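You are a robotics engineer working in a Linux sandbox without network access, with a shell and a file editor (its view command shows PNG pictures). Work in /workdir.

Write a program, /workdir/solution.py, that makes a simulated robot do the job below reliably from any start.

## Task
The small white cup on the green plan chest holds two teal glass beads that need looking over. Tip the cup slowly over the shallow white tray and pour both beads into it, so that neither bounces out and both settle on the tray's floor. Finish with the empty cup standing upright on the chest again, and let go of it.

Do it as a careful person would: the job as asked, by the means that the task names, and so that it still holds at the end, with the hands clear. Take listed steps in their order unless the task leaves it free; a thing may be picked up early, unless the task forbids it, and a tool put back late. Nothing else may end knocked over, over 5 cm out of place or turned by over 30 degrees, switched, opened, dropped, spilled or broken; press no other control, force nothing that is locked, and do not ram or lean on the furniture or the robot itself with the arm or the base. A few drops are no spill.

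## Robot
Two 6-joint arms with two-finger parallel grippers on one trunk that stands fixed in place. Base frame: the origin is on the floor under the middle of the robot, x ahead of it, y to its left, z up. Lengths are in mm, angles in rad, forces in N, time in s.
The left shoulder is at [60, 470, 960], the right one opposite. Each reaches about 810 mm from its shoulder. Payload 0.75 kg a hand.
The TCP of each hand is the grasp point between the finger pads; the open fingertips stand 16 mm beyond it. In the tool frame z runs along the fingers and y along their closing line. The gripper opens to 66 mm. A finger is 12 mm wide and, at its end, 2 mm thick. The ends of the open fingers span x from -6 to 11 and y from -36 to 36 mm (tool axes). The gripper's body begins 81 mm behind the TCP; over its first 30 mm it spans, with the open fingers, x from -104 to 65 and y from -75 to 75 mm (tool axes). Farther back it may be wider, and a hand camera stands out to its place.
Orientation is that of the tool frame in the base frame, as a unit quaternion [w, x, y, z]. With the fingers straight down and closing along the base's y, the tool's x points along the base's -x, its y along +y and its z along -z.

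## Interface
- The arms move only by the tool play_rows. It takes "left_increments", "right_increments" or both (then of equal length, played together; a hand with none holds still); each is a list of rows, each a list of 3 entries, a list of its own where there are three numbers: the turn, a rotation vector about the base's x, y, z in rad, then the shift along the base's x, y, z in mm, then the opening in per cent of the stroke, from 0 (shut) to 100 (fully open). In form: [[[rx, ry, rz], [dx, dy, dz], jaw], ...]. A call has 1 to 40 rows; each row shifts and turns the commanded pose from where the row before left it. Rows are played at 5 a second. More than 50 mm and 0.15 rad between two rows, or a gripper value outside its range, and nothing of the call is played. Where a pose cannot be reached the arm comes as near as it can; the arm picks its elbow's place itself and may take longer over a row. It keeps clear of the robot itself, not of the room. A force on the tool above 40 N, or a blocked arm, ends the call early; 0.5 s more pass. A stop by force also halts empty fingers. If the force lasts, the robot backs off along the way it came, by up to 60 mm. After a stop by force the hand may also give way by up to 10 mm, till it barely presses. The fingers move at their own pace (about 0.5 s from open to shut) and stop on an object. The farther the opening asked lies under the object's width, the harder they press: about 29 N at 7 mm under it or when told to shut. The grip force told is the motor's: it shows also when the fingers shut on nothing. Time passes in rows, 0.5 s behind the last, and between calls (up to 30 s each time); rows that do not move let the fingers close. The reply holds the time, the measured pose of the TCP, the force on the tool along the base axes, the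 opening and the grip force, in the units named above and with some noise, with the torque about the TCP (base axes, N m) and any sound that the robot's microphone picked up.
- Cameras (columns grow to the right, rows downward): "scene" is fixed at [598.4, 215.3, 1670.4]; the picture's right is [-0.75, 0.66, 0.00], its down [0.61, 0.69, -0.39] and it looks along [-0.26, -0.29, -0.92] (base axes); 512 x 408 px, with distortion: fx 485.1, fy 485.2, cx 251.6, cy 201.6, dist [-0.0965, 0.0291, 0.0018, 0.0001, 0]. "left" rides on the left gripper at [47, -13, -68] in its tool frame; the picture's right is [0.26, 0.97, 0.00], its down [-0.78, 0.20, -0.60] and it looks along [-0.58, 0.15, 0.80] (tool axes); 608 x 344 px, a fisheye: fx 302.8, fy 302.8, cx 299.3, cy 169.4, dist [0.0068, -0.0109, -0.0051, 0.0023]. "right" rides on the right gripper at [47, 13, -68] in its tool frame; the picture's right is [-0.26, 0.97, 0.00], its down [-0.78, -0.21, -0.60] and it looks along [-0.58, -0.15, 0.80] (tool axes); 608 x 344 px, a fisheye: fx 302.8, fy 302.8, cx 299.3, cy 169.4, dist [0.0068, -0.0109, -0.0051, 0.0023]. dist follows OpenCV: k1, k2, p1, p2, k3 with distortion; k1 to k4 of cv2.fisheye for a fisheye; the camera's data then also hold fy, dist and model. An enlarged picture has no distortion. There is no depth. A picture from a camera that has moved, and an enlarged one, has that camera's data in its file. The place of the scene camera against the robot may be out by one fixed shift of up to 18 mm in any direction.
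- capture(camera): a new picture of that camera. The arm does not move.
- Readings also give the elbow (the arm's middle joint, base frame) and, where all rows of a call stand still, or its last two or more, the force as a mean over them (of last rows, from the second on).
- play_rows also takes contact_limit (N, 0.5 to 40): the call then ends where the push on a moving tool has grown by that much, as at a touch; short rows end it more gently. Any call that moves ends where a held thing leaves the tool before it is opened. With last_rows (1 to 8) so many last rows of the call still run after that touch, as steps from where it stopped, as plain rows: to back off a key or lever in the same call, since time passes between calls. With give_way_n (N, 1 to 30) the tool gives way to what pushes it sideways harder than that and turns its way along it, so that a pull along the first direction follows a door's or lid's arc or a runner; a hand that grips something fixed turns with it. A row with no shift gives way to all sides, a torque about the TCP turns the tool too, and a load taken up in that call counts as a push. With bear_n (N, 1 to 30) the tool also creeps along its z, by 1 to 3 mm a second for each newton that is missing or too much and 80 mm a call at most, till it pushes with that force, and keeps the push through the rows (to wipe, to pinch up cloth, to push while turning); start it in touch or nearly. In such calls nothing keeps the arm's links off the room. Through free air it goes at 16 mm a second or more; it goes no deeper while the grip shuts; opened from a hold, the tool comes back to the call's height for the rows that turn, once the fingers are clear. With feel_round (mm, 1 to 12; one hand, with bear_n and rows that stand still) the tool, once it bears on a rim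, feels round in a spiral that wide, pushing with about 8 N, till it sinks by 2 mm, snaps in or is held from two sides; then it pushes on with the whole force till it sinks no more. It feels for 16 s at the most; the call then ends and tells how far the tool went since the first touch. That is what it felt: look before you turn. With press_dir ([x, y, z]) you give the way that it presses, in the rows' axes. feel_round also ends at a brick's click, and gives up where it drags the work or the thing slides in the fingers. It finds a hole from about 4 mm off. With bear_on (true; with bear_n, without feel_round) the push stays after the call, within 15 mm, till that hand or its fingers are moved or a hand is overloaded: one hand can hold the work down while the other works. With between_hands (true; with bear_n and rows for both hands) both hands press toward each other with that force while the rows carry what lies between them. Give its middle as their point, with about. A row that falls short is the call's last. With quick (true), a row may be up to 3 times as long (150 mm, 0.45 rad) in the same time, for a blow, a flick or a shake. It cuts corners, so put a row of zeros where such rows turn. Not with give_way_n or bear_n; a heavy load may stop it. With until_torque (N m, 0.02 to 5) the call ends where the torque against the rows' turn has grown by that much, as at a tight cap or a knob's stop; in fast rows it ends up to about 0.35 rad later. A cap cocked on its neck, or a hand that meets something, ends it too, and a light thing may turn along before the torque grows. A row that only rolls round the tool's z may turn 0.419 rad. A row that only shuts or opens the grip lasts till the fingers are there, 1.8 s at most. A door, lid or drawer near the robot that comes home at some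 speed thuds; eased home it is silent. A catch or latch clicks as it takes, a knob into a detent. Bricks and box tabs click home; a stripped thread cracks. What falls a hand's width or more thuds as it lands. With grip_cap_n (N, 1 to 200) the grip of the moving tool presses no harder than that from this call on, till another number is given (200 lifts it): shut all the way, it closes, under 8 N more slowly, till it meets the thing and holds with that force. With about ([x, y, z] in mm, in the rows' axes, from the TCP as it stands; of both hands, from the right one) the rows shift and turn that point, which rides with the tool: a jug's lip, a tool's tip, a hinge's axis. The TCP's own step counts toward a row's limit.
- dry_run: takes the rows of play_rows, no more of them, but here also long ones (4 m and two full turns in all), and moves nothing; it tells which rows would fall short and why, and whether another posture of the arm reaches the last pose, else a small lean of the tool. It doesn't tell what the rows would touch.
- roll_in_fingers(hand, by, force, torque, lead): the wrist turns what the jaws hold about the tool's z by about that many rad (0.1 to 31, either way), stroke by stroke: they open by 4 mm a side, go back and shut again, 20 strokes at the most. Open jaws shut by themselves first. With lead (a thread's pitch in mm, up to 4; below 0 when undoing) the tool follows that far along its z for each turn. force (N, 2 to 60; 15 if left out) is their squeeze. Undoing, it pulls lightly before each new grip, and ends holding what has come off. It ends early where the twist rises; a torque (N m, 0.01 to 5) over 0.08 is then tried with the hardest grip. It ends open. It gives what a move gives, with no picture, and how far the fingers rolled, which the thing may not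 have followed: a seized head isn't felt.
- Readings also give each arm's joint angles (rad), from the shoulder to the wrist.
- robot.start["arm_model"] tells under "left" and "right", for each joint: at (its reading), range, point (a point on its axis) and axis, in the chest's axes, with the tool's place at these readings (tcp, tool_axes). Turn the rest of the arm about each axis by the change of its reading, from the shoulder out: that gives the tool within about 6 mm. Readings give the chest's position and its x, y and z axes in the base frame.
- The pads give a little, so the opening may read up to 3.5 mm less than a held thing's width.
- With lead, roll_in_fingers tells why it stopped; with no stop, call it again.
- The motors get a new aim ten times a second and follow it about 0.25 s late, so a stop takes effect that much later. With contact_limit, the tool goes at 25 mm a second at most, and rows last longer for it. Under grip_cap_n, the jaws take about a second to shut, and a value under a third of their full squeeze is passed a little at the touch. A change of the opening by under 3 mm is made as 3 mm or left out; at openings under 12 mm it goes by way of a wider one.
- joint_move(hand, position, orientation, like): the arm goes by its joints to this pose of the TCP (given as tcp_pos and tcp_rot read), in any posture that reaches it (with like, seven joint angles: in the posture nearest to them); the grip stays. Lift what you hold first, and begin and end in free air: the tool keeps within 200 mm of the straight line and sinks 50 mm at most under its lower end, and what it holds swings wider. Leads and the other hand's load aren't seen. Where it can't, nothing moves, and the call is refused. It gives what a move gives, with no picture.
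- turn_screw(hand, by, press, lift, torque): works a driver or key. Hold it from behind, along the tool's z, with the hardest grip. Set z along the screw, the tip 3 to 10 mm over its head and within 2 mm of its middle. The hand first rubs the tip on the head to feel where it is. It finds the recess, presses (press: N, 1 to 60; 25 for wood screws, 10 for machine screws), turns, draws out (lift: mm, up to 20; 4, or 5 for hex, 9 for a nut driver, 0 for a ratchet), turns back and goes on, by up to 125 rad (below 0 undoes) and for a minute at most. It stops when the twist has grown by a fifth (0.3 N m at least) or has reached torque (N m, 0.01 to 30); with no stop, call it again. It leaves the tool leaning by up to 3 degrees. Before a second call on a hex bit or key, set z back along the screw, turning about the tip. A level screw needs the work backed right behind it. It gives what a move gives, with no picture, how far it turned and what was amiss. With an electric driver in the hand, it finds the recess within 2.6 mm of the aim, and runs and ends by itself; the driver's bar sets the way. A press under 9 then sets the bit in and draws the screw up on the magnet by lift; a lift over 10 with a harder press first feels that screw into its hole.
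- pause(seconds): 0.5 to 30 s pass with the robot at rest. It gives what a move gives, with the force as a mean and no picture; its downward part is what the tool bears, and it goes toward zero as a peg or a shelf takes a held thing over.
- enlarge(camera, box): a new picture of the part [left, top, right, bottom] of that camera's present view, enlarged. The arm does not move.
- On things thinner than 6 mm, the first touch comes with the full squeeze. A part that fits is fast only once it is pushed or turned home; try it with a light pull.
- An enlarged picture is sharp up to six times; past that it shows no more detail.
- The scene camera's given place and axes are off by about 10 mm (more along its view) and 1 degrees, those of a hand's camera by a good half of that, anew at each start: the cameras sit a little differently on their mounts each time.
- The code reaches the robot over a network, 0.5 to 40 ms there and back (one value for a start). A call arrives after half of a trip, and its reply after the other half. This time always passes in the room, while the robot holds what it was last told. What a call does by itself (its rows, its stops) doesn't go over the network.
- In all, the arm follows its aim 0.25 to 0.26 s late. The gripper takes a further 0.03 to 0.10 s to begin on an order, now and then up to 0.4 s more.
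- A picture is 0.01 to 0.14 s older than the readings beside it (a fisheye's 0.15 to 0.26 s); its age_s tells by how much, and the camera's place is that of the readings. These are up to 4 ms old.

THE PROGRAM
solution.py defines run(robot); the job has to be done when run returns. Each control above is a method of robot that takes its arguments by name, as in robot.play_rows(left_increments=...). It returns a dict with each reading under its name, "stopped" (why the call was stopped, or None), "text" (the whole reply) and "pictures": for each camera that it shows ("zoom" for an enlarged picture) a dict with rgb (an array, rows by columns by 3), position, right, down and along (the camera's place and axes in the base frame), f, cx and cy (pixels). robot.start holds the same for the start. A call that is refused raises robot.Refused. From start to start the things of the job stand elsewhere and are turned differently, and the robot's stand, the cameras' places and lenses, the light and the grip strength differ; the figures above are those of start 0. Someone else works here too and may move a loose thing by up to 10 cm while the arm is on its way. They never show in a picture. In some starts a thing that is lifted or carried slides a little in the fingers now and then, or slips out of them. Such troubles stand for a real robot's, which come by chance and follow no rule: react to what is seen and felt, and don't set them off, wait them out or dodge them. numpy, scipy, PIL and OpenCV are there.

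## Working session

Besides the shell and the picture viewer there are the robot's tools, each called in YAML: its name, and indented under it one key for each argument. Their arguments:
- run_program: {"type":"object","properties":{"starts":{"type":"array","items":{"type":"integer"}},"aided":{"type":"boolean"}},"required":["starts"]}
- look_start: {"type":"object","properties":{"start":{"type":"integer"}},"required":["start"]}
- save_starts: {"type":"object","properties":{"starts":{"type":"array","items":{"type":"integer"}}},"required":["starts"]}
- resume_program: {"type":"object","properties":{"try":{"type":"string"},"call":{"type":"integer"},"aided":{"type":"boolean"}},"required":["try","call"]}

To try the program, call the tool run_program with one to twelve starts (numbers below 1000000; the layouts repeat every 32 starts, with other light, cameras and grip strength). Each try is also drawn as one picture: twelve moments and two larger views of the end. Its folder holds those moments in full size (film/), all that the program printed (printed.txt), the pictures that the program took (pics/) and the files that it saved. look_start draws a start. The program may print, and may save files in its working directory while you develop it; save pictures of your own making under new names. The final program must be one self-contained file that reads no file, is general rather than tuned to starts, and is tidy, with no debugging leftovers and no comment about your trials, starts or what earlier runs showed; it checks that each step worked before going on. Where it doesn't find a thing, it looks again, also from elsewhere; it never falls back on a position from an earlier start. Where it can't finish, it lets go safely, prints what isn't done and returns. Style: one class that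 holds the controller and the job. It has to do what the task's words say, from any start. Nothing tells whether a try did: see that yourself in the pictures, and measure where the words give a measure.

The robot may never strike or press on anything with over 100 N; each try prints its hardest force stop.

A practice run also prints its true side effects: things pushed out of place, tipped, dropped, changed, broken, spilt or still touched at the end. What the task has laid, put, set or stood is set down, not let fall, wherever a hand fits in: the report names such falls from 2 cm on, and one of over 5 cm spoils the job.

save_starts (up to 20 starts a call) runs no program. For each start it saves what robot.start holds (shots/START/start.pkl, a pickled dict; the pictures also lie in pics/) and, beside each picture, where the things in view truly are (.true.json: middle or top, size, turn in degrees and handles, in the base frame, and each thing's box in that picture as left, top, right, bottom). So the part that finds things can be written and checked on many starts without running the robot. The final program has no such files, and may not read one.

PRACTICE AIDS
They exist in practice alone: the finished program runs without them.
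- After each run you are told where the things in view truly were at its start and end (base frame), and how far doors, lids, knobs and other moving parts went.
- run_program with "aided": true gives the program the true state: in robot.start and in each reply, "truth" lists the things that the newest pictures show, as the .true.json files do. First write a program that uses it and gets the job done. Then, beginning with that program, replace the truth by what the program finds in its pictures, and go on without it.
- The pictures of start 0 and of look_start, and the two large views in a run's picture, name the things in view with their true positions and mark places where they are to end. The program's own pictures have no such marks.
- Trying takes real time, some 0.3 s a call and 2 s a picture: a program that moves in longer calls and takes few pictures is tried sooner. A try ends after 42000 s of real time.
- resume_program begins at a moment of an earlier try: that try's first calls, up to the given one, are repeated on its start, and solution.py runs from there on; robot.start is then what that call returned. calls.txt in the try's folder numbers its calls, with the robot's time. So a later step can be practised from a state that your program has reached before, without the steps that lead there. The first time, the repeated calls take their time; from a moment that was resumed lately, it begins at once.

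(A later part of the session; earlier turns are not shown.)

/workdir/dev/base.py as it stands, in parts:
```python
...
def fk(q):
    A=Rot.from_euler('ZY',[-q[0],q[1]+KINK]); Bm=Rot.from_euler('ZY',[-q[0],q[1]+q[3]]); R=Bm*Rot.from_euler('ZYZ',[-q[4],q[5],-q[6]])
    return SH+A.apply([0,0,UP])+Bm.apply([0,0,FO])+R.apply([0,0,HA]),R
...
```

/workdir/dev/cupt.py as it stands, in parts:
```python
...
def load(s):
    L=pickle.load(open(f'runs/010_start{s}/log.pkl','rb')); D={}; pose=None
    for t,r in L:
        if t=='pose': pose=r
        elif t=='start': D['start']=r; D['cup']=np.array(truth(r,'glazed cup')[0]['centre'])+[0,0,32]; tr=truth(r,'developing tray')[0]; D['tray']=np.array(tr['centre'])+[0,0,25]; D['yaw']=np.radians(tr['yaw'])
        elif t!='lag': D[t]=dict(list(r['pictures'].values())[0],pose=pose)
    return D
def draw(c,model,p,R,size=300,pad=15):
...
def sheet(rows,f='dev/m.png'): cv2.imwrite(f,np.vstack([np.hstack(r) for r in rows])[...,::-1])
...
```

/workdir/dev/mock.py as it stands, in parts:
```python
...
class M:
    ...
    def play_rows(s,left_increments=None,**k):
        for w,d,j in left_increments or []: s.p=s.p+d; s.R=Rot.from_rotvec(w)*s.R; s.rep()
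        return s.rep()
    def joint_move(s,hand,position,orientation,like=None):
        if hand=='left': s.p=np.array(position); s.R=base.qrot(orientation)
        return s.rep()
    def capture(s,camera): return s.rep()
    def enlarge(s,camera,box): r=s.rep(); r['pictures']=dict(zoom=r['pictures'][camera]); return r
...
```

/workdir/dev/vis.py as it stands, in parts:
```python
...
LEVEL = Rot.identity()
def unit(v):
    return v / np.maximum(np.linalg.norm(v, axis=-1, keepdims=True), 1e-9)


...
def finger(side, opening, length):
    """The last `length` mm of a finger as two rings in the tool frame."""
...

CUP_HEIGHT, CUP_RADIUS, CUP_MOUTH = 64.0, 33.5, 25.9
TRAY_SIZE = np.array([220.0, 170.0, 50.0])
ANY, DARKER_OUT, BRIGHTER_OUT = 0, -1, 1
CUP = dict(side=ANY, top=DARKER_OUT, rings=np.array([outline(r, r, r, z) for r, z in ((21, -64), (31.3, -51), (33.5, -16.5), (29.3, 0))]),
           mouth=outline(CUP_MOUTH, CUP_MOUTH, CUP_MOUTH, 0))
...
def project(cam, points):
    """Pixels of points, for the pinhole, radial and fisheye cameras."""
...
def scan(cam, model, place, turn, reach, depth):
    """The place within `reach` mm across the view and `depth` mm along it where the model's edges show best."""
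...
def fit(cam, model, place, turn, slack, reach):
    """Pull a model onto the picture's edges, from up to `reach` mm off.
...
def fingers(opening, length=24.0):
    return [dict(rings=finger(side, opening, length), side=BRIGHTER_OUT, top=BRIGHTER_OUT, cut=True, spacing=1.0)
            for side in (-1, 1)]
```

```bash
cd /workdir; python - <<'E'
import re
s=open('dev/vis.py').read()
s=s.replace("((21, -64), (31.3, -51), (33.5, -16.5), (29.3, 0))","((22.2, -64), (31.9, -48), (33.5, -16), (30.2, 0))").replace("64.0, 33.5, 25.9","64.0, 33.5, 26.1")
open('dev/vis.py','w').write(s)
E
cat > dev/core.py <<'E'


SHOULDER = np.array([60.0, 470.0, 960.0])
UPPER_ARM, FOREARM, HAND, KINK = np.hypot(300, 60), 300.0, 199.7, np.arctan2(60, 300)
LAG_MIDDLE = np.array([0, -29, -8, 0, 0, 0]) * 1e-3
LAG_PLAY = np.array([2.5, 22, 8, 4, 3, 3]) * 1e-3


def heading(azimuth):
    return np.array([np.cos(azimuth), np.sin(azimuth), 0.0])


def aim(azimuth, dip, roll=0.0):
    """The tool pointing along an azimuth and dipping below the level, its camera underneath at roll 0."""
    return Rot.from_euler("ZYZ", [azimuth, np.pi / 2 + dip, roll])


def joints_for(place, turn, branch=1):
    wrist = place - turn.apply(HAND * Z) - SHOULDER
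    span = np.linalg.norm(wrist)
    if span > UPPER_ARM + FOREARM - 1:
        return None
    waist = -np.arctan2(wrist[1], wrist[0])
    slope = np.arctan2(np.hypot(*wrist[:2]), wrist[2])
    upper = slope - np.arccos((UPPER_ARM ** 2 + span ** 2 - FOREARM ** 2) / (2 * UPPER_ARM * span)) - KINK
    fore = slope + np.arccos((FOREARM ** 2 + span ** 2 - UPPER_ARM ** 2) / (2 * FOREARM * span))
    m = (Rot.from_euler("ZY", [-waist, fore]).inv() * turn).as_matrix()
    return np.array([waist, upper, fore - upper, -np.arctan2(branch * m[1, 2], branch * m[0, 2]),
                     branch * np.arccos(np.clip(m[2, 2], -1, 1)), -np.arctan2(branch * m[2, 1], -branch * m[2, 0])])


def pose_at(q):
    upper, fore = Rot.from_euler("ZY", [-q[0], q[1] + KINK]), Rot.from_euler("ZY", [-q[0], q[1] + q[2]])
    turn = fore * Rot.from_euler("ZYZ", [-q[3], q[4], -q[5]])
    return SHOULDER + upper.apply(UPPER_ARM * Z) + fore.apply(FOREARM * Z) + turn.apply(HAND * Z), turn


def between(a, b, shift, swing):
    """Poses from a (left out) to b, at most `shift` mm and `swing` rad apart."""
    spin = (b[1] * a[1].inv()).as_rotvec()
    n = int(np.ceil(max(np.linalg.norm(b[0] - a[0]) / shift, np.linalg.norm(spin) / swing, 1e-6)))
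    return [(a[0] + (b[0] - a[0]) * k / n, Rot.from_rotvec(spin * k / n) * a[1]) for k in range(1, n + 1)]


def chain(a, b):
    return a[0] + a[1].apply(b[0]), a[1] * b[1]


def inverse(a):
    return -a[1].inv().apply(a[0]), a[1].inv()


def rim_pinch(azimuth, slant, depth=16.0, ahead=9.0, lean=np.radians(11), flip=False):
    """The tool's pose in the cup's frame, its fingertips on both sides of the wall that is on their left."""
    forward, left = heading(azimuth), heading(azimuth + np.pi / 2)
    normal, down = np.cos(lean) * left + np.sin(lean) * Z, np.sin(lean) * left - np.cos(lean) * Z
    along = np.cos(slant) * down + np.sin(slant) * forward
    under = np.cross(normal, along)
    turn = Rot.from_matrix(np.column_stack([under, normal, along]))
    place = 26 * left + depth * down + ahead * forward - (1.2 if flip else 8.6) * under - 16 * along
    return place, turn * Rot.from_rotvec(np.pi * flip * Z)


def block(*spans):
    return np.stack(np.meshgrid(*[np.linspace(a, b, int((b - a) / 9) + 2) for a, b in spans]), axis=-1).reshape(-1, 3)


HAND_POINTS = np.vstack([finger(side, 8, length).reshape(-1, 3) for side in (-1, 1) for length in range(5, 70, 8)] + [
    block((-30, 30), (-38, 38), (-76, -50)), block((-20, 20), (-77, 77), (-100, -76)),
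    block((30, 66), (-36, 4), (-100, -60)), block((-104, -20), (-24, 24), (-111, -85)),
    block((-110, -20), (-24, 24), (-140, -100)), block((-35, 35), (-35, 35), (-230, -100))])


def past_wall(tray, points):
    """How far points lie outside the tray's wall, seen from above; negative inside it."""
    corner = np.abs(tray[1].inv().apply(points - tray[0])[..., :2]) - (TRAY_SIZE[:2] / 2 - 22)
    return np.linalg.norm(np.maximum(corner, 0), axis=-1) + np.minimum(corner.max(axis=-1), 0) - 20.5


def shortfall(tray, points, margin):
    """How far points must rise to clear the tray and the chest's top by `margin`."""
    drop = np.clip(3 * (np.abs(past_wall(tray, points)) - margin), 0, TRAY_SIZE[2] - 3)
    return (tray[0][2] - drop + margin - points[:, 2]).max()


class Arm:
    def __init__(self, robot):
        self.robot = robot
        self.jaw = 100.0
        self.eye_error = np.zeros(3)
        self.lag_middle = LAG_MIDDLE.copy()
        self.read(robot.start)
        self.command = self.pose

    def read(self, reply):
        self.reply = reply
        w, x, y, z = reply["left_tcp_rot"]
        self.pose = np.array(reply["left_tcp_pos"], float), Rot.from_quat([x, y, z, w])
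        self.branch = np.sign(reply["left_joint angles"][5])
        self.width = reply["left_gripper_width"]

    def joints(self, pose):
        return joints_for(*pose, self.branch)

    def jump(self, pose, branch=1):
        like = np.insert(joints_for(*pose, branch), 2, 0.0)
        self.read(self.robot.joint_move(hand="left", position=pose[0].tolist(),
                                        orientation=np.roll(pose[1].as_quat(), 1).tolist(), like=like.tolist()))
        self.command = pose

    def move(self, *goals, shift=25.0, swing=0.1, hold=1, **options):
        """Go through poses, leading each joint by its play so that the tool itself follows the line."""
        q = self.joints(self.pose)
        lag = self.joints(self.command) - q
        rows, command = [], self.command
        for a, b in zip((self.pose,) + goals, goals):
            for pose in between(a, b, shift, swing):
                step = self.joints(pose) - q
                q = q + step
                lag = np.clip(lag + 8 * step, self.lag_middle - LAG_PLAY, self.lag_middle + LAG_PLAY)
                for part in between(command, pose_at(q + lag), 48, 0.14):
                    rows.append([(part[1] * command[1].inv()).as_rotvec().tolist(), (part[0] - command[0]).tolist(), self.jaw])
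                    command = part
        rows += [[[0, 0, 0], [0, 0, 0], self.jaw]] * hold
        for first in range(0, len(rows), 40):
            self.read(self.robot.play_rows(left_increments=rows[first:first + 40], **options))
            if self.reply["stopped"]:
                self.command = pose_at(self.joints(self.pose) + self.lag_middle)
                return False
        self.command = command
        seen = self.joints(command) - self.joints(self.pose)
        driven = np.abs(lag - self.lag_middle) > 0.99 * LAG_PLAY
        expected = np.where(driven, lag, np.clip(seen, self.lag_middle - LAG_PLAY, self.lag_middle + LAG_PLAY))
        self.lag_middle += 0.7 * (seen - expected)
        return True

    def grip(self, jaw, rows=3, **options):
        self.jaw = jaw
        self.read(self.robot.play_rows(left_increments=[[[0, 0, 0], [0, 0, 0], jaw]] * rows, **options))

    def hand_view(self, cam):
        """Correct a hand picture's camera place and mask the fingers in it."""
        cam = dict(cam, position=cam["position"] - self.pose[1].apply(self.eye_error))
        mask = np.zeros(cam["rgb"].shape[:2], np.uint8)
        for side in (-1, 1):
            rings = [finger(side, self.width, length)[0] for length in range(0, 72, 6)]
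            uv = project(cam, self.pose[0] + self.pose[1].apply(np.vstack(rings))).reshape(-1, 4, 2)
            for pair in zip(uv, uv[1:]):
                cv2.fillConvexPoly(mask, cv2.convexHull(np.clip(np.vstack(pair), -9999, 9999).astype(np.int32)), 1)
        size = 2 * int(cam["f"] / 80) + 1
        return dict(cam, mask=cv2.dilate(mask, np.ones((size, size), np.uint8)) > 0)

    def picture(self, camera):
        return self.robot.capture(camera=camera)["pictures"][camera]

    def zoom(self, camera, cam, point, radius):
        height, width = cam["rgb"].shape[:2]
        half = min(cam["f"] * radius / np.linalg.norm(point - cam["position"]), height / 2 - 1)
        u, v = np.clip(project(cam, point), half, [width - half, height - half])
        return self.robot.enlarge(camera=camera, box=[int(u - half), int(v - half), int(u + half), int(v + half)])["pictures"]["zoom"]

    def calibrate(self, cam):
        back = inverse(self.pose)
        cam = dict(cam, position=back[0] + back[1].apply(cam["position"]),
                   **{axis: back[1].apply(cam[axis]) for axis in ("right", "down", "along")})
        model = fingers(self.width)
        place, _, quality, _ = fit(cam, model, scan(cam, model, np.zeros(3), LEVEL, 18, 18), LEVEL, [10, 10, 10, .01, .01, .01], 2.5)
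        self.eye_error = place
        return quality
E
cat > dev/exp1.py <<'E'


import pickle, io, contextlib, traceback
np.set_printoptions(precision=1, suppress=True, linewidth=160)
def tr(r, name): return [x for x in r['truth'] if x['name'] == name]
LOG = []
class Exp(Arm):
    def move(self, *goals, **k):
        ok = super().move(*goals, **k); g = goals[-1]
        print(' mv t%.1f' % self.reply['clock'], 'err', self.pose[0] - g[0], '%.1f' % np.degrees((self.pose[1] * g[1].inv()).magnitude()), 'F', self.reply['left_force'], 'w', self.width, self.reply['stopped'] or '', self.reply.get('sound', ''))
        t = self.reply['text']
        if 'sound' in t.lower() or 'hear' in t.lower() or self.reply['stopped']: print(t)
        return ok
    def cup(self, tag, guess, reach=20, tilt=.08):
        raw = self.picture('left'); c = self.hand_view(self.zoom('left', raw, guess[0] - guess[1].apply(20 * Z), 55 + reach))
        p = scan(c, [CUP], *guess, reach, reach * .7); p, R, q, v = fit(c, [CUP], p, guess[1], [30, 30, 30, tilt, tilt, tilt], 3)
        rel = chain(inverse(self.pose), (p, R))
        print(tag, p, 'd', p - guess[0], 'axis', 57.3 * R.apply(Z)[:2], 'q %.2f v %.2f' % (q, v), 'in tool', rel[0], 57.3 * rel[1].apply(Z))
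        LOG.append((tag, dict(c=c, raw=raw, fit=(p, R), reply=self.reply, eye=self.eye_error)))
        return p, upright(R)
    def scene(self, tag, P, r):
        z = self.zoom('scene', self.robot.start['pictures']['scene'], P, r); LOG.append((tag, dict(c=z, reply=self.reply)))
def upright(R):
    a = R.apply(Z); return Rot.from_rotvec(unit(np.cross(Z, a)) * np.arccos(np.clip(a[2], -1, 1)))
def beads(a):
    r = a.robot.capture(camera='scene'); print('   truth', [(t['name'][:6], t['centre'], t['tilt']) for t in r['truth'] if t['name'] in ('glazed cup', 'barrel bead')])
def work(robot):
    a = Exp(robot); st = robot.start
    cup = np.array(tr(st, 'glazed cup')[0]['centre']) + 32 * Z, LEVEL
    t = tr(st, 'developing tray')[0]; yaw = (np.radians(t['yaw']) + np.pi / 4) % np.pi - np.pi / 4; tray = np.array(t['centre']) + 25 * Z, Rot.from_rotvec(yaw * Z)
    az = np.arctan2(*(cup[0] - SHOULDER)[1::-1])
    a.jump((cup[0] - heading(az - .05) * 170 + 150 * Z, aim(az - .15, np.radians(80)))); a.grip(100, 1)
    print('cal', a.calibrate(a.picture('left')), a.eye_error)
    cup = a.cup('survey', cup, 35)
    G = rim_pinch(az + .09, np.radians(45))
    def goal(cup, back=0, up=0):
        p, R = chain(cup, G); p = p - back * R.apply(Z) + up * Z
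        return a.pose[0] + cup[1].inv().apply(p - a.pose[0]) if np.linalg.norm(p - a.pose[0]) < 80 else p, R
    a.jaw = 55
    a.move(goal((cup[0], LEVEL), 25, 40)); cup = a.cup('B', (cup[0], LEVEL), 30)
    a.move(goal(cup, 12, 16), shift=8); cup = a.cup('C', cup, 8)
    a.move(goal(cup), shift=5); cup = a.cup('D', cup, 8); print('miss', goal(cup)[0] - a.pose[0])
    if np.linalg.norm(goal(cup)[0] - a.pose[0]) > 2: a.move(goal(cup), shift=5); cup = a.cup('D2', cup, 8); print('miss', goal(cup)[0] - a.pose[0])
    a.scene('open', cup[0], 100)
    a.grip(0, 6); print('grip', a.width, a.reply['left_finger_force']); home = a.pose; cup = a.cup('shut', cup, 8); beads(a)
    H = chain(inverse(a.pose), cup)
    a.move((a.pose[0] + 15 * Z, a.pose[1]), shift=5); cup = a.cup('lift', chain(a.pose, H), 10, .2); beads(a); H = chain(inverse(a.pose), cup); a.scene('lift', cup[0], 100)
    up = (home[0] + 75 * Z, home[1]); a.move(up, shift=12)
    n, s = tray[1].apply(Y), tray[1].apply(X); xy = tray[0] + n * (85 - 50) + s * 10
    P = np.vstack([HAND_POINTS, H[0] + H[1].apply(CUP['rings'].reshape(-1, 3))])
    def low(an):
        R = aim(*np.radians(an)); return xy + shortfall(tray, xy + R.apply(P), 20) * Z, R
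    path = [low(an) for an in ((-25, 42, 15), (-20, 25, 40), (-25, 10, 70), (-30, 0, 100), (-30, 0, 115), (-30, 0, 130), (-30, 0, 145), (-30, 0, 160), (-30, 0, 175), (-30, 0, 195), (-35, -10, 195))]
    path[0] = (np.r_[xy[:2], up[0][2]], path[0][1]); path[1] = (np.r_[xy[:2], up[0][2]], path[1][1])
    for k, g in enumerate(path):
        a.move(g, shift=15, swing=.06); ax = (a.pose[1] * H[1]).apply(Z); print('k', k, 'z %.0f tilt %.0f' % (g[0][2], np.degrees(np.arccos(ax[2])))); beads(a)
        if k in (3, 6, 9): a.cup('P%d' % k, chain(a.pose, H), 6, .2); a.scene('P%d' % k, tray[0] + 30 * Z, 190)
    a.move(*path[-2::-1], up, shift=15); a.cup('back', chain(a.pose, H), 10, .2)
    a.move((home[0] + 10 * Z, home[1]), shift=10); a.move((home[0] - 2 * Z, home[1]), shift=3); beads(a)
    a.grip(55, 4); cup = a.cup('free', chain(a.pose, H), 8)
    a.move((a.pose[0] - 20 * a.pose[1].apply(Z) + 25 * Z, a.pose[1]), (a.pose[0] - 70 * a.pose[1].apply(Z) + 60 * Z, a.pose[1]), shift=10)
def run(robot):
    buf = io.StringIO()
    with contextlib.redirect_stdout(buf):
        try: work(robot)
        except Exception: print(traceback.format_exc())
    open('out.txt', 'w').write(buf.getvalue()); pickle.dump(LOG, open('log.pkl', 'wb'))
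E
cat dev/vis.py dev/core.py dev/exp1.py > solution.py; sed -i 's/return s.rep()$/return s.rep()/' dev/mock.py; python dev/mock.py 5; tail -5 /tmp/out.txt
```

```text
5 min [  30.9   23.1    0.    50.6 -160.5   30.1  -33.1] max [ 57.9  49.8   0.  103.5   1.8  75.2  81.4]
 mv t0.0 err [ -2.7   0.  -10.2] 0.8 F [0.2, 0.0, 0.1] w 65.9  
 mv t0.0 err [-0.5  0.6 -3.1] 0.2 F [0.2, 0.0, 0.1] w 65.9  
   truth [('glazed', [629.0, 106.0, 808.0], 0), ('barrel', [623.0, 100.0, 787.0], 0)]
free [621.9  92.  867.5] d [-3.  -2.6 17.2] axis [7.2 1.5] q 0.42 v 0.68 in tool [  6.8 -25.2   5.6] [-40.7  10.7 -38.9]
 mv t0.0 err [-4.6 -1.5 25.8] 2.1 F [0.2, 0.0, 0.1] w 65.9  
```

run_program:
  starts: [36,32]
  aided: true

```text
start 36: the program ran to its end; ended at 65 s after 67 calls; force stops 0; side effects: none; picture: runs/011_start36/film.png
truly, at the start (base frame, mm): glazed cup middle [665.0, 141.0, 808.0], turned 45.0 degrees; developing tray middle [499.0, 1.0, 801.0], turned 36.0 degrees; barrel bead middle [658.0, 135.0, 787.0], turned 45.0 degrees; light box power switch middle [474.0, -177.0, 789.0], turned to -0.0 degrees (shut 0.0, open 50.0)
truly, at the end (base frame, mm): glazed cup middle [670.0, 135.0, 808.0], turned 49.0 degrees; developing tray middle [498.0, 1.0, 801.0], turned 36.0 degrees; barrel bead middle [468.0, -113.0, 785.0], turned 25.0 degrees; record player speed dial middle [841.0, 170.0, 857.0], turned to 0.0 degrees (shut 0.0, open 60.0); plan chest prints drawer middle [778.0, 98.0, 702.0], slid to 0.0 (shut 0.0, open 403.0); record player cue lever middle [934.0, -12.0, 876.0], turned to 0.0 degrees (shut 0.0, open 50.0); light box power switch middle [474.0, -177.0, 789.0], turned to -0.0 degrees (shut 0.0, open 50.0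); record player tone arm middle [956.0, 13.0, 883.0], turned to 0.0 degrees (shut 0.0, open 32.0); plan chest postcards drawer middle [778.0, 98.0, 604.0], slid to 0.0 (shut 0.0, open 403.0); tracing sheet middle [643.0, -191.0, 812.0], turned 45.0 degrees; light box middle [643.0, -191.0, 793.0], turned -135.0 degrees; record player middle [1025.0, 162.0, 823.0], turned -135.0 degrees; record player platter middle [1061.0, 198.0, 858.0], turned to 0.0 degrees (shut 0.0, open 360.0)
truly, parts that move: light box power switch turns from 0 (shut) to 50 (open) degrees: -0 at the start, -0 to -0 on the way, -0 at the end; record player speed dial turns from 0 (shut) to 60 (open) degrees: 0 at the start, 0 to 0 on the way, 0 at the end; plan chest prints drawer slides from 0 (shut) to 403 (open) mm: 0 at the start, 0 to 0 on the way, 0 at the end; plan chest postcards drawer slides from 0 (shut) to 403 (open) mm: 0 at the start, 0 to 0 on the way, 0 at the end; record player cue lever turns from 0 (shut) to 50 (open) degrees: 0 at the start, 0 to 0 on the way, 0 at the end; record player tone arm turns from 0 (shut) to 32 (open) degrees: 0 at the start, 0 to 0 on the way, 0 at the end; record player platter turns from 0 (shut) to 360 (open) degrees: 0 at the start, 0 to 0 on the way, 0 at the end; plan chest paintings drawer slides from 0 (shut) to 403 (open) mm: 0 at the start, 0 to 0 on the way, 0 at the end

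start 32: the program ran to its end; ended at 61 s after 67 calls; force stops 2, the hardest at 40 N; side effects: bits on the floor; wash tray was pushed out of place; picture: runs/011_start32/film.png
truly, at the start (base frame, mm): glazed cup middle [629.0, 35.0, 808.0], turned 45.0 degrees; developing tray middle [503.0, -88.0, 801.0], turned -134.0 degrees; barrel bead middle [636.0, 42.0, 787.0], turned 45.0 degrees; barrel bead middle [623.0, 29.0, 787.0], turned 45.0 degrees; light box power switch middle [439.0, -283.0, 789.0], turned to -0.0 degrees (shut 0.0, open 50.0)
truly, at the end (base frame, mm): glazed cup middle [637.0, 31.0, 808.0], turned 52.0 degrees; developing tray middle [444.0, -150.0, 801.0], turned -125.0 degrees; barrel bead middle [579.0, -19.0, 781.0], turned -27.0 degrees; record player speed dial middle [806.0, 63.0, 857.0], turned to 0.0 degrees (shut 0.0, open 60.0); plan chest prints drawer middle [743.0, -8.0, 702.0], slid to 0.0 (shut 0.0, open 403.0); record player cue lever middle [898.0, -118.0, 876.0], turned to 0.0 degrees (shut 0.0, open 50.0); record player tone arm middle [921.0, -93.0, 883.0], turned to 0.0 degrees (shut 0.0, open 32.0); light box power switch middle [438.0, -288.0, 789.0], turned to -0.0 degrees (shut 0.0, open 50.0); plan chest postcards drawer middle [743.0, -8.0, 604.0], slid to 0.0 (shut 0.0, open 403.0); tracing sheet middle [608.0, -299.0, 812.0], turned 46.0 degrees; light box middle [608.0, -300.0, 793.0], turned -134.0 degrees; record player middle [990.0, 56.0, 823.0], turned -135.0 degrees; record player platter middle [1025.0, 92.0, 858.0], turned to 0.0 degrees (shut 0.0, open 360.0)
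truly, parts that move: light box power switch turns from 0 (shut) to 50 (open) degrees: -0 at the start, -0 to -0 on the way, -0 at the end; record player speed dial turns from 0 (shut) to 60 (open) degrees: 0 at the start, 0 to 0 on the way, 0 at the end; plan chest prints drawer slides from 0 (shut) to 403 (open) mm: 0 at the start, 0 to 0 on the way, 0 at the end; plan chest postcards drawer slides from 0 (shut) to 403 (open) mm: 0 at the start, 0 to 0 on the way, 0 at the end; record player cue lever turns from 0 (shut) to 50 (open) degrees: 0 at the start, 0 to 0 on the way, 0 at the end; record player tone arm turns from 0 (shut) to 32 (open) degrees: 0 at the start, 0 to 0 on the way, 0 at the end; record player platter turns from 0 (shut) to 360 (open) degrees: 0 at the start, 0 to 0 on the way, 0 at the end; plan chest paintings drawer slides from 0 (shut) to 403 (open) mm: 0 at the start, 0 to 0 on the way, 0 at the end
```

```bash
cd /workdir; cut -c1-230 runs/011_start36/out.txt; echo; cut -c1-200 runs/011_start32/out.txt | grep -v '^left\|^right\|^chest\|^clock'
```

```text
cal 0.9296875 [-2.2  1.6  3.5]
survey [654.1 128.2 843.2] d [-10.9 -12.8   3.2] axis [-0.5  0.3] q 0.96 v 1.00 in tool [-149.8    2.5  162.4] [ -7.7  -0.3 -56.8]
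 mv t5.8 err [-0.9  1.  -0.3] 0.4 F [-17.8, 12.2, 1.5] w 36.0  
B [662.8 143.1 840.2] d [ 8.7 14.9 -3. ] axis [-1.5 -3. ] q 0.89 v 0.74 in tool [ 29.2 -17.5  54.2] [-39.8   7.8 -40.5]
 mv t8.6 err [ 1.2 -0.9  0.4] 0.4 F [-16.8, 11.8, 2.9] w 36.0  
C [661.1 143.2 839.5] d [-1.7  0.1 -0.7] axis [-0.7 -3.3] q 0.59 v 0.69 in tool [ 13.8 -27.6  16.1] [-40.6  10.7 -39. ]
 mv t10.8 err [ 0.  -0.1  0.5] 0.3 F [-21.1, 13.4, 4.3] w 36.0  
D [661.3 141.5 839.1] d [ 0.2 -1.7 -0.4] axis [ 0.4 -3.8] q 0.73 v 0.54 in tool [  0.4 -25.7  -4.3] [-40.7  10.8 -38.8]
miss [ 0.5 -0.3 -0.9]
grip 6.2 28.8
shut [662.4 143.  839.1] d [1.  1.5 0. ] axis [-0.6 -2.3] q 0.67 v 0.54 in tool [ -0.  -24.   -4.4] [-39.5  11.9 -39.8]
   truth [('glazed', [666.0, 142.0, 808.0], 1)]
 mv t14.9 err [-1.2  1.3 -5.6] 0.7 F [-1.1, 1.2, -9.6] w 6.2  
lift [661.4 144.5 848.7] d [0.2 0.2 0.2] axis [ 0.2 -2.3] q 0.67 v 0.52 in tool [ -0.2 -23.6  -4.4] [-39.5  12.3 -39.7]
   truth [('glazed', [665.0, 143.0, 818.0], 1)]
 mv t17.4 err [-0.6 -0.4 -2.3] 0.5 F [-0.7, 1.4, -10.8] w 6.2  
 mv t21.3 err [-0.6 -1.9  4.7] 0.5 F [11.8, -15.1, -4.5] w 6.2  
k 0 z 917 tilt 3
   truth [('glazed', [473.0, 12.0, 889.0], 5), ('barrel', [466.0, 5.0, 869.0], 5)]
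 mv t24.1 err [-1.  -1.5 -1.1] 0.8 F [3.6, -2.8, 3.5] w 6.2  
k 1 z 917 tilt 26
   truth [('glazed', [485.0, 21.0, 877.0], 24), ('barrel', [481.0, 19.0, 852.0], 24)]
 mv t27.0 err [-1.  -0.8 -0.3] 0.4 F [2.9, -4.5, 3.5] w 6.2  
k 2 z 905 tilt 56
   truth [('glazed', [501.0, 35.0, 866.0], 54), ('barrel', [508.0, 40.0, 843.0], 54)]
 mv t29.8 err [-1.2 -0.7 -0.7] 0.3 F [2.9, -4.2, 4.1] w 5.9  
k 3 z 925 tilt 85
   truth [('glazed', [515.0, 45.0, 897.0], 82), ('barrel', [525.0, 56.0, 879.0], 112)]
P3 [482.2  39.4 900.5] d [-1.1 -0.6 -0.8] axis [-54.7 -16.2] q 0.84 v 0.49 in tool [ -1.4 -24.2  -5.1] [-40.   12.1 -39.3]
 mv t31.9 err [ 0.2 -0.7 -0. ] 0.4 F [-8.2, 11.8, 7.1] w 5.9  
k 4 z 914 tilt 95
   truth [('glazed', [520.0, 51.0, 893.0], 92)]
 mv t33.6 err [-0.2  0.5  1.1] 0.1 F [8.8, -9.8, -11.0] w 5.9  
k 5 z 935 tilt 106
   truth [('glazed', [521.0, 56.0, 924.0], 103)]
 mv t35.4 err [0.6 1.5 2.2] 0.4 F [8.2, -10.3, -12.2] w 5.9  
clock: 35.4
left_tcp_pos: [487.1, 36.7, 947.2]
left_tcp_rot: [0.378, 0.706, 0.033, 0.598]
left_force: [8.2, -10.3, -12.2]
left_wrist_torque: [-0.23, -0.33, 0.05]
left_gripper_width: 5.9
left_finger_force: 29.5
left_joint angles: [0.923, 0.613, 0.0, 1.805, -2.621, 0.92, 0.274]
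left_elbow: [193.0, 294.0, 1170.9]
right_tcp_pos: [269.9, -107.1, 1082.0]
right_tcp_rot: [-0.004, -0.001, 1.0, -0.005]
right_force: [-0.7, 0.4, -0.1]
right_wrist_torque: [0.04, -0.03, -0.03]
right_gripper_width: 66.0
right_finger_force: 0.0
right_joint angles: [1.045, 0.225, 0.0, 1.204, 0.002, 1.728, 1.042]
right_elbow: [122.9, -362.1, 1239.1]
left joints allow a turn about the tool's z of: [3.316, -2.793]
chest position: [-0.1, -0.0, 960.1]
chest axes: [[1.0, 0.0, 0.0], [0.0, 1.0, 0.0], [0.0, 0.0, 1.0]]
heard: thud, thud
k 6 z 945 tilt 116
   truth [('glazed', [523.0, 59.0, 944.0], 113)]
P6 [491.7  55.2 932. ] d [-1.1 -0.4 -1.4] axis [-50.6  -9.1] q 0.90 v 0.48 in tool [ -1.9 -23.7  -5.1] [-39.6  12.5 -39.5]
 mv t37.4 err [-0.7 -1.2  0.8] 0.5 F [-2.7, 5.7, -3.6] w 5.9  
k 7 z 947 tilt 125
   truth [('glazed', [522.0, 56.0, 954.0], 122)]
 mv t39.1 err [-0.1 -0.5  0.2] 0.5 F [-0.8, 1.2, -9.5] w 5.9  
k 8 z 948 tilt 132
   truth [('glazed', [521.0, 55.0, 963.0], 129)]
 mv t41.1 err [-0.4  0.3 -3.1] 0.4 F [-8.9, 11.6, 7.2] w 5.9  
k 9 z 921 tilt 136
   truth [('glazed', [517.0, 49.0, 943.0], 135)]
P9 [493.6  58.4 921.8] d [-0.1  0.9 -1.9] axis [-34.9  18.8] q 0.88 v 0.49 in tool [ -2.2 -23.8  -4.9] [-39.7  12.  -39.5]
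 mv t43.0 err [-1.5 -0.3  0.4] 0.2 F [8.2, -11.6, -9.7] w 5.9  
k 10 z 966 tilt 146
   truth [('glazed', [513.0, 49.0, 995.0], 145)]
 mv t55.6 err [-1.3  2.6 -4.3] 0.5 F [-24.1, 14.2, -2.0] w 5.9  
back [661.  145.5 909.7] d [-0.3 -0.3 -0.3] axis [-2.1 -1.6] q 0.76 v 0.53 in tool [ -0.  -24.1  -4.3] [-37.9  12.1 -41.2]
 mv t58.3 err [ 0.1  0.9 -0.7] 0.8 F [5.6, -2.4, 4.7] w 5.9  
 mv t59.8 err [0.9 0.  3. ] 0.5 F [4.9, -4.4, 7.0] w 5.6  
   truth [('glazed', [668.0, 141.0, 809.0], 3), ('barrel', [468.0, -113.0, 785.0], 180)]
free [660.6 136.6 840.9] d [-3.4 -7.4  0.9] axis [-2.2 -1.9] q 0.65 v 0.51 in tool [ -2.1 -31.4  -6.5] [-38.9  11.1 -40.6]
 mv t65.0 err [-0.1 -1.   2.5] 0.5 F [19.9, -11.7, -3.8] w 36.6  

cal 0.984375 [-6.   4.2  0.5]
survey [624.7  48.2 833.9] d [-4.3 13.2 -6.1] axis [ 2.6 -0.6] q 1.00 v 1.00 in tool [-135.8   26.2  170.6] [-10.8   1.3 -56.2]
 mv t5.7 err [-0.6  1.  -0.6] 0.4 F [-18.0, 16.3, 2.0] w 35.9  
B [634.1  43.1 835.2] d [ 9.4 -5.1  1.4] axis [ 1.8 -0.2] q 0.85 v 0.76 in tool [ 18.  -32.9  54.5] [-40.6  12.  -38.6]
 mv t8.2 err [-0.2 -1.7 -0.5] 0.2 F [-25.5, 20.3, 2.1] w 35.9  
C [633.7  41.9 835.6] d [-0.5 -1.3  0.4] axis [ 2.6 -0.2] q 0.77 v 0.74 in tool [ 11.7 -28.4  17.3] [-40.2  11.2 -39.3]
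 mv t10.4 err [0.1 0.6 0.9] 0.2 F [-26.7, 20.0, 3.8] w 35.9  
D [634.7  40.9 835.6] d [ 1.  -0.9 -0. ] axis [ 3.1 -0.9] q 0.78 v 0.65 in tool [  0.4 -27.   -4. ] [-40.4  10.4 -39.2]
miss [-0.1 -1.5 -1.1]
grip 7.8 31.9
shut [638.5  40.9 836.1] d [ 3.8 -0.   0.5] axis [2.2 1.1] q 0.77 v 0.73 in tool [ -1.7 -25.6  -2.1] [-39.   11.4 -40.4]
   truth [('glazed', [634.0, 34.0, 809.0], 2)]
 mv t14.3 err [-0.8  0.7 -8.6] 0.5 F [4.6, -3.5, -9.4] w 7.4  
lift [638.   41.6 842.8] d [ 0.3 -0.   0.2] axis [2.4 0.9] q 0.79 v 0.71 in tool [ -2.  -25.4  -2.1] [-38.9  11.4 -40.5]
   truth [('glazed', [633.0, 35.0, 816.0], 2)]
 mv t16.7 err [-0.3  0.1 -2.2] 0.6 F [14.1, -10.1, -5.7] w 7.4  
 mv t17.5 err [162.6 116.5   4.2] 5.4 F [-26.7, 20.5, -3.6] w 7.4 stopped in row 2 (left hand): the force on the tool passed its limit at 40 N (the readings are from after the stop); the commanded pos
stops so far: 1, the hardest at 40 N
stopped in row 2 (left hand): the force on the tool passed its limit at 40 N (the readings are from after the stop); the commanded pose is now the measured one
k 0 z 913 tilt 2
   truth [('glazed', [630.0, 32.0, 888.0], 3)]
 mv t18.6 err [147.4 109.   -7.2] 30.2 F [-25.5, 22.6, -2.8] w 7.4 stopped in row 3 (left hand): the force on the tool passed its limit at 40 N (the readings are from after the stop); the commanded po
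stops so far: 2, the hardest at 40 N
stopped in row 3 (left hand): the force on the tool passed its limit at 40 N (the readings are from after the stop); the commanded pose is now the measured one
k 1 z 913 tilt 1
   truth [('glazed', [614.0, 25.0, 875.0], 3)]
 mv t23.2 err [21.5 15.1  6.2] 3.4 F [9.5, 3.9, 13.0] w 7.8  
k 2 z 897 tilt 59
   truth [('glazed', [512.0, -43.0, 853.0], 61)]
 mv t25.9 err [-13.6  -8.1 -13.2] 1.9 F [5.9, -10.5, -3.1] w 7.4  
k 3 z 914 tilt 84
   truth [('glazed', [490.0, -57.0, 859.0], 83)]
P3 [469.3 -62.2 874.6] d [-0.7 -0.5 -1.1] axis [-55.3 -13.6] q 0.80 v 0.70 in tool [ -3.  -26.3  -2.4] [-38.8  11.5 -40.6]
 mv t27.9 err [-6.8 -4.  -8.6] 0.8 F [-2.6, 3.3, -4.3] w 7.4  
k 4 z 912 tilt 96
   truth [('glazed', [501.0, -47.0, 869.0], 95)]
 mv t29.6 err [ -1.9   1.2 -15.7] 0.8 F [8.0, -16.5, -12.9] w 7.4  
k 5 z 931 tilt 106
   truth [('glazed', [508.0, -39.0, 890.0], 105)]
 mv t31.3 err [-0.6  0.1 -0.1] 0.6 F [0.2, -4.2, -10.3] w 7.4  
k 6 z 932 tilt 117
   truth [('glazed', [511.0, -40.0, 917.0], 114)]
P6 [491.8 -38.5 914.7] d [-0.6 -0.  -1.3] axis [-51.2  -6.6] q 0.73 v 0.70 in tool [ -3.3 -25.9  -2.7] [-38.2  11.9 -41. ]
 mv t33.2 err [-0.7 -0.4  1.2] 0.5 F [5.2, -6.7, -11.7] w 7.4  
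k 7 z 936 tilt 125
   truth [('glazed', [511.0, -41.0, 931.0], 122), ('barrel', [579.0, -19.0, 781.0], 0), ('barrel', [515.0, 188.0, 331.0], 134)]
 mv t34.9 err [-1.2 -0.9 -0.5] 0.6 F [-7.7, 13.3, 5.6] w 7.4  
heard: thud
stops so far: 2, the hardest at 40 N
k 8 z 930 tilt 131
   truth [('glazed', [509.0, -44.0, 932.0], 128), ('barrel', [579.0, -19.0, 781.0], 0)]
 mv t36.9 err [-1.8 -2.6 -0.4] 1.2 F [-10.7, 16.0, 6.5] w 7.4  
k 9 z 911 tilt 135
   truth [('glazed', [506.0, -52.0, 924.0], 131), ('barrel', [579.0, -19.0, 781.0], 0)]
P9 [494.1 -35.7 914.1] d [ 0.1  0.8 -1.7] axis [-35.4  20.3] q 0.80 v 0.69 in tool [ -3.9 -25.6  -2.5] [-38.5  11.5 -40.8]
 mv t38.6 err [ 3.   4.4 -2.3] 1.2 F [11.3, -19.1, -10.9] w 7.4  
k 10 z 966 tilt 145
   truth [('glazed', [508.0, -45.0, 980.0], 140), ('barrel', [579.0, -19.0, 781.0], 0)]
 mv t50.9 err [  1.4 -10.8  19.2] 4.1 F [-28.4, 22.0, -4.4] w 7.4  
back [640.   30.7 930.7] d [ 0.7 -0.  -0.3] axis [-0.5  4.6] q 0.81 v 0.70 in tool [ -2.2 -25.   -1.5] [-38.   12.  -41.2]
 mv t53.8 err [ 3.  -4.3  6.9] 1.4 F [5.9, -5.1, 5.3] w 7.4  
 mv t55.9 err [ 2.3 -1.   2.5] 0.5 F [2.6, -1.5, 5.8] w 7.4  
   truth [('glazed', [637.0, 32.0, 809.0], 4), ('barrel', [579.0, -19.0, 781.0], 0)]
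free [637.2  37.  837.1] d [-3.6 -2.3  0.5] axis [-2.  -0.6] q 0.78 v 0.71 in tool [ -1.5 -29.1  -4.2] [-37.9   7.5 -42.3]
 mv t61.0 err [-3.8  1.8 -1.2] 0.3 F [22.6, -16.6, -2.3] w 36.3  
```

View /workdir/runs/011_start32/film.png

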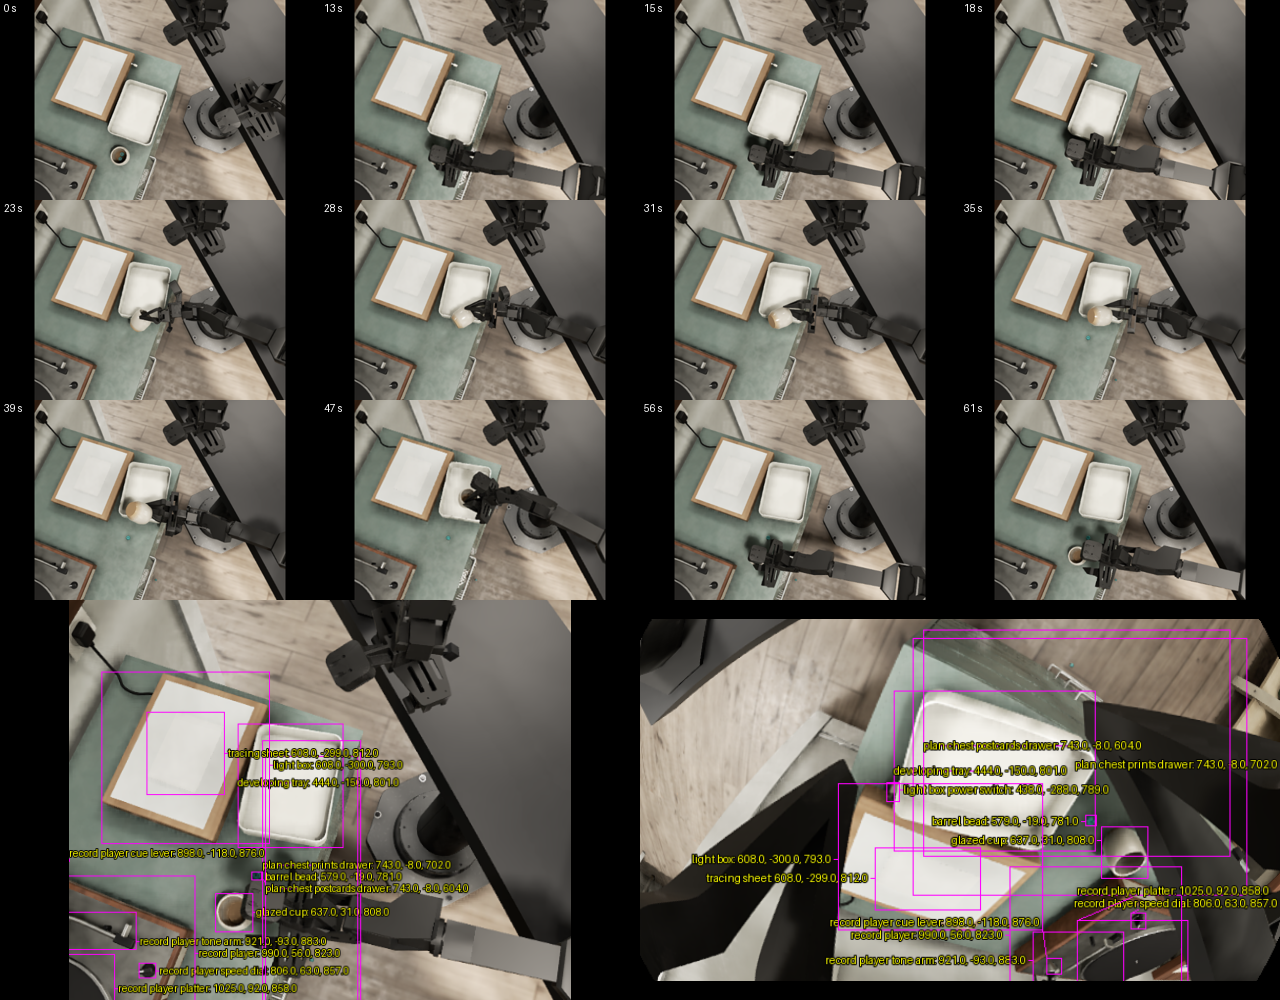

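```bash
cd /workdir; python - <<'E'
import pickle,numpy as np,glob,sys
sys.path.insert(0,'dev'); from base import *
np.set_printoptions(precision=2,suppress=True,linewidth=160)
def tau(r):
    q=np.array(r['left_joint angles']); p,R=fk(q); W=np.r_[r['left_force'],r['left_wrist_torque']]; o=[]
    for i in(0,1,3,4,5,6):
        d=q.copy(); d[i]+=1e-4; p2,R2=fk(d); o.append(np.r_[(p2-p)/1e3,(R2*R.inv()).as_rotvec()]@W/1e-4)
    return np.array(o),np.degrees(q[3])
for s in (32,33,36,43,46,63):
    L=pickle.load(open(f'runs/010_start{s}/log.pkl','rb')); last=None
    for t,r in L:
        if t=='pose': last=r
        elif t in('survey','A','B','P20'): print(s,t,*tau(last),round(np.linalg.norm(last['left_force'])))
for s in (32,36):
    for t,d in pickle.load(open(f'runs/011_start{s}/log.pkl','rb')):
        if 'fit' in d and t in('C','D','lift','back','free'): print(s,t,*tau(d['reply']),round(np.linalg.norm(d['reply']['left_force'])))
E
grep -n -i "stopped in" runs/011_start32/out.txt | head -1 | cut -c1-400
```

```text
32 survey [0.47 2.53 6.74 0.   5.31 0.04] 56.49363859989917 25
32 A [-1.1  -1.77  0.01 -0.11  0.83  0.07] 65.37448442442692 6
32 B [-1.71  0.43  4.85  0.15  3.86 -0.1 ] 55.57690612768985 26
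32 P20 [-0.65  3.99  3.42  0.65  1.12  0.06] 55.80608924574218 9
33 survey [ 0.19 -1.73 -0.99 -0.04  0.26 -0.02] 71.6197243913529 4
33 A [-0.06 -2.85 -1.75 -0.21 -0.08  0.04] 79.58383774367135 5
33 B [-1.21  0.5   4.32  0.39  2.78  0.04] 73.10941465869304 18
33 P20 [ 2.04  2.01 -3.26 -0.22 -2.27  0.06] 83.19347185299553 20
36 survey [0.22 0.9  3.54 0.15 2.79 0.06] 67.7236113844633 12
36 A [ 0.04 -3.22 -3.05 -0.32 -0.82  0.09] 75.51583739824251 7
36 B [-1.53  0.63  5.    0.34  3.41 -0.03] 67.60901982543714 22
36 P20 [ 1.44  1.73 -3.88 -0.37 -2.36  0.05] 83.88102120715251 22
43 survey [-0.42  0.87  4.12 -0.27  3.24 -0.03] 72.30727374550989 14
43 A [-0.13 -2.74 -2.77 -0.33 -0.6   0.06] 80.09949975928909 7
43 B [-1.39 -0.8   3.05  0.29  2.42  0.1 ] 73.10941465869304 16
43 P20 [ 1.14  2.42 -2.78 -0.18 -2.62  0.09] 79.52654196415826 20
46 survey [ 0.19  1.87  6.07 -0.07  4.36  0.01] 72.47916108404914 20
46 A [-0.58 -2.45 -1.01 -0.22  0.38  0.03] 79.81302086172367 5
46 B [-1.42 -0.39  4.15  0.43  2.92  0.09] 73.22400621771921 20
46 P20 [ 1.3   1.74 -1.71 -0.09 -1.92  0.02] 81.41730268808999 13
63 survey [-0.91  2.3   6.32 -0.51  4.15 -0.04] 72.42186530453606 20
63 A [ 0.05 -3.49 -2.73 -0.26 -0.48  0.11] 79.81302086172367 6
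63 B [-1.59 -0.04  4.16  0.34  2.9   0.03] 72.88023154064072 19
63 P20 [ 1.91  1.5  -3.84 -0.34 -2.94  0.04] 82.21944360127314 21
32 C [-1.36  1.38  5.66  0.04  4.18 -0.1 ] 46.29498984657052 33
32 D [-0.93  1.33  5.4   0.1   4.42 -0.06] 41.08107391088002 34
32 lift [ 0.3   5.72  2.45  0.15 -0.05 -0.09] 40.5081161157492 11
32 back [-1.15  3.94  6.75 -0.05  5.35 -0.1 ] 33.91910147174473 36
32 free [-1.09 -0.38  2.69 -0.07  2.51 -0.04] 39.99245410013146 23
36 C [-1.98 -0.14  3.78  0.22  2.59  0.05] 63.42642792098213 21
36 D [-1.57 -0.27  4.3   0.23  2.82 -0.03] 60.38975160678877 25
36 lift [-0.21  6.39  4.    0.38  0.85 -0.05] 60.103272709223354 10
36 back [-1.24  2.32  6.37  0.39  3.95 -0.03] 57.41037107210849 28
36 free [-0.16 -3.33 -1.06 -0.09  0.32  0.04] 60.618934724841104 8
17: mv t17.5 err [162.6 116.5   4.2] 5.4 F [-26.7, 20.5, -3.6] w 7.4 stopped in row 2 (left hand): the force on the tool passed its limit at 40 N (the readings are from after the stop); the commanded pose is now the measured one 
```

```bash
cd /workdir; cat > dev/show.py <<'E'
import sys; sys.path.insert(0,'dev')
from cupt import *
rows=[]
for f in sys.argv[1].split(','):
    L=pickle.load(open(f'runs/{f}/log.pkl','rb')); row=[]
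    for t in sys.argv[2:]:
        k=[d for n,d in L if n==t.rstrip('*') and ('fit' in d)!=t.endswith('*')]
        if not k: row.append(np.zeros((300,300,3),np.uint8)); continue
        d=k[0]; c=dict(d['c'])
        if 'mask' in c: c['rgb']=c['rgb'].copy(); c['rgb'][c['mask'],2]+=np.minimum(255-c['rgb'][c['mask'],2],60)
        row.append(draw(c,[CUP],*d['fit'],300) if 'fit' in d else cv2.resize(c['rgb'],(300,300),interpolation=cv2.INTER_AREA))
    rows+=[row[i:i+5] for i in range(0,len(row),5)]
sheet(rows)
E
python dev/show.py 011_start36,011_start32 B C D shut free 'open*' 'lift*' P6 'P6*' 'P9*'
```

```text
(no output)
```

View /workdir/dev/m.png

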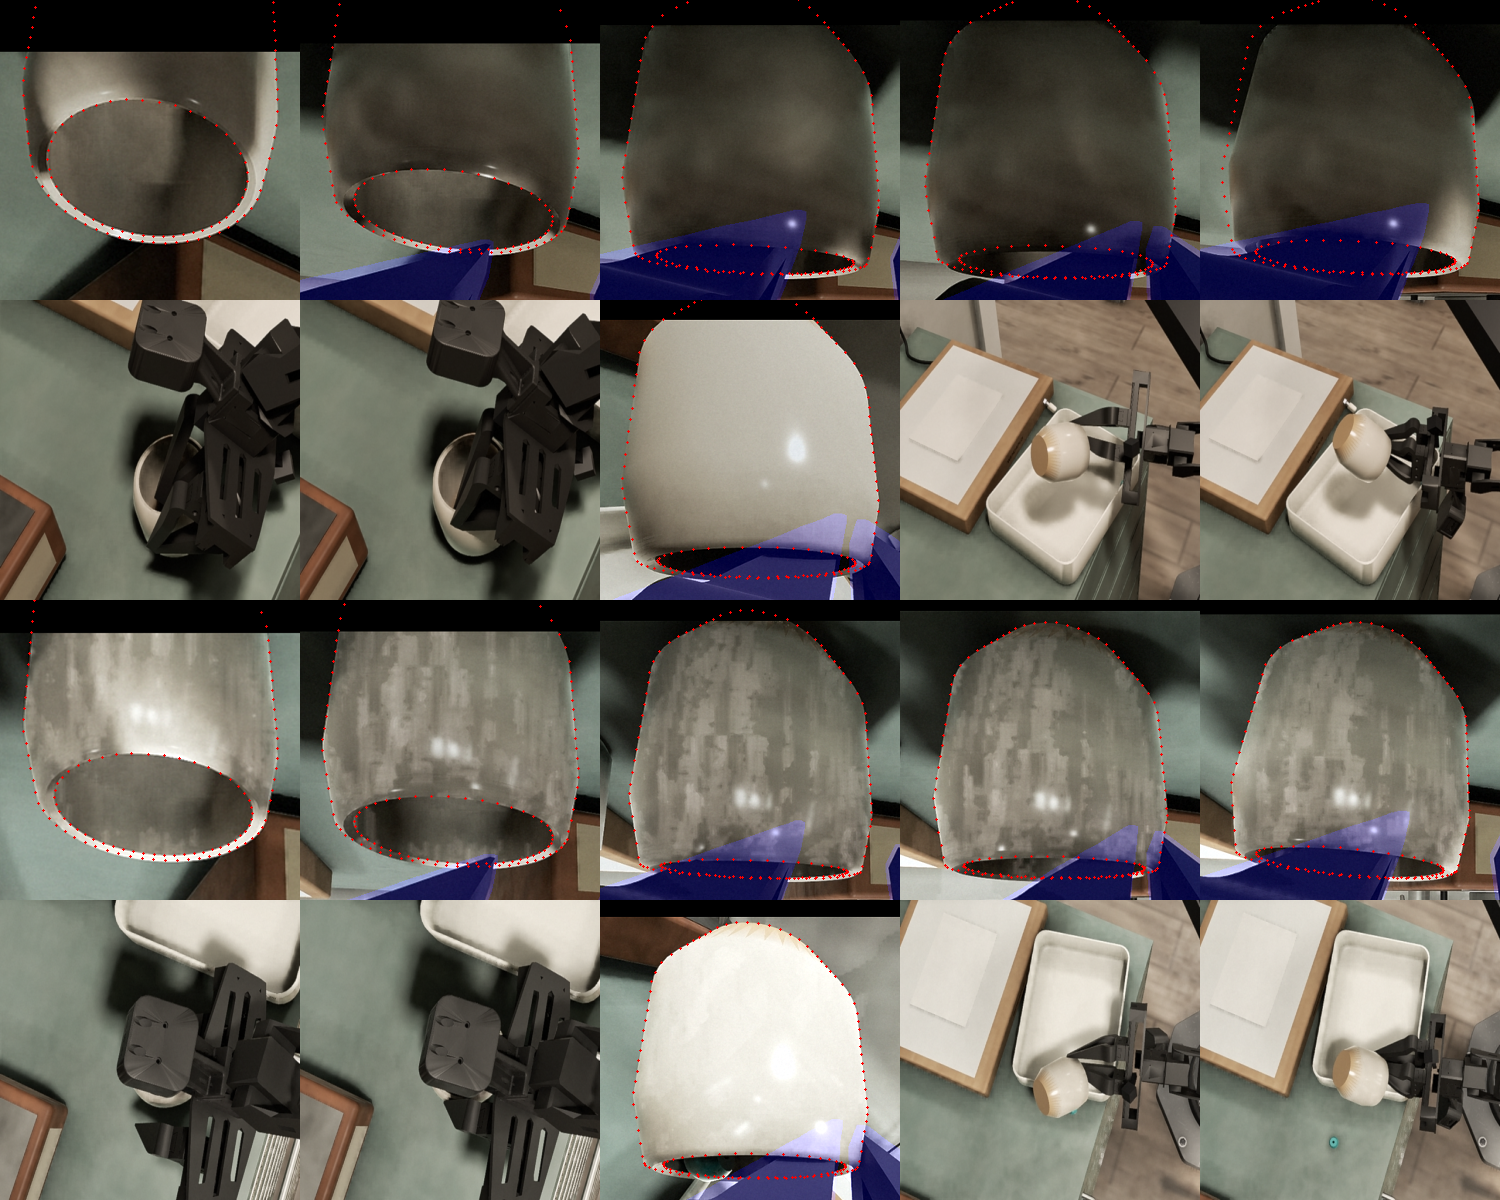

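```bash
cd /workdir; python - <<'E'
import sys; sys.path.insert(0,'dev')
from cupt import *
rows=[]
for f in ('011_start36','011_start32'):
    L=pickle.load(open(f'runs/{f}/log.pkl','rb')); rows.append([d['raw']['rgb'] for n,d in L if 'raw' in d and n in('P3','P6','P9')])
sheet([[cv2.resize(i,None,fx=.8,fy=.8,interpolation=cv2.INTER_AREA) for i in r] for r in rows])
L=pickle.load(open(f'runs/011_start36/log.pkl','rb')); a=[d['c']['rgb'] for n,d in L if 'raw' not in d and n in('P3','P6','P9')]
im=cv2.imread('dev/m.png'); b=np.hstack(a)[...,::-1]; b=(255*(b/255.)**.7).astype(np.uint8); b=cv2.resize(b,(im.shape[1],int(b.shape[0]*im.shape[1]/b.shape[1])))
cv2.imwrite('dev/m.png',np.vstack([im,b]))
E
```

```text
(no output)
```

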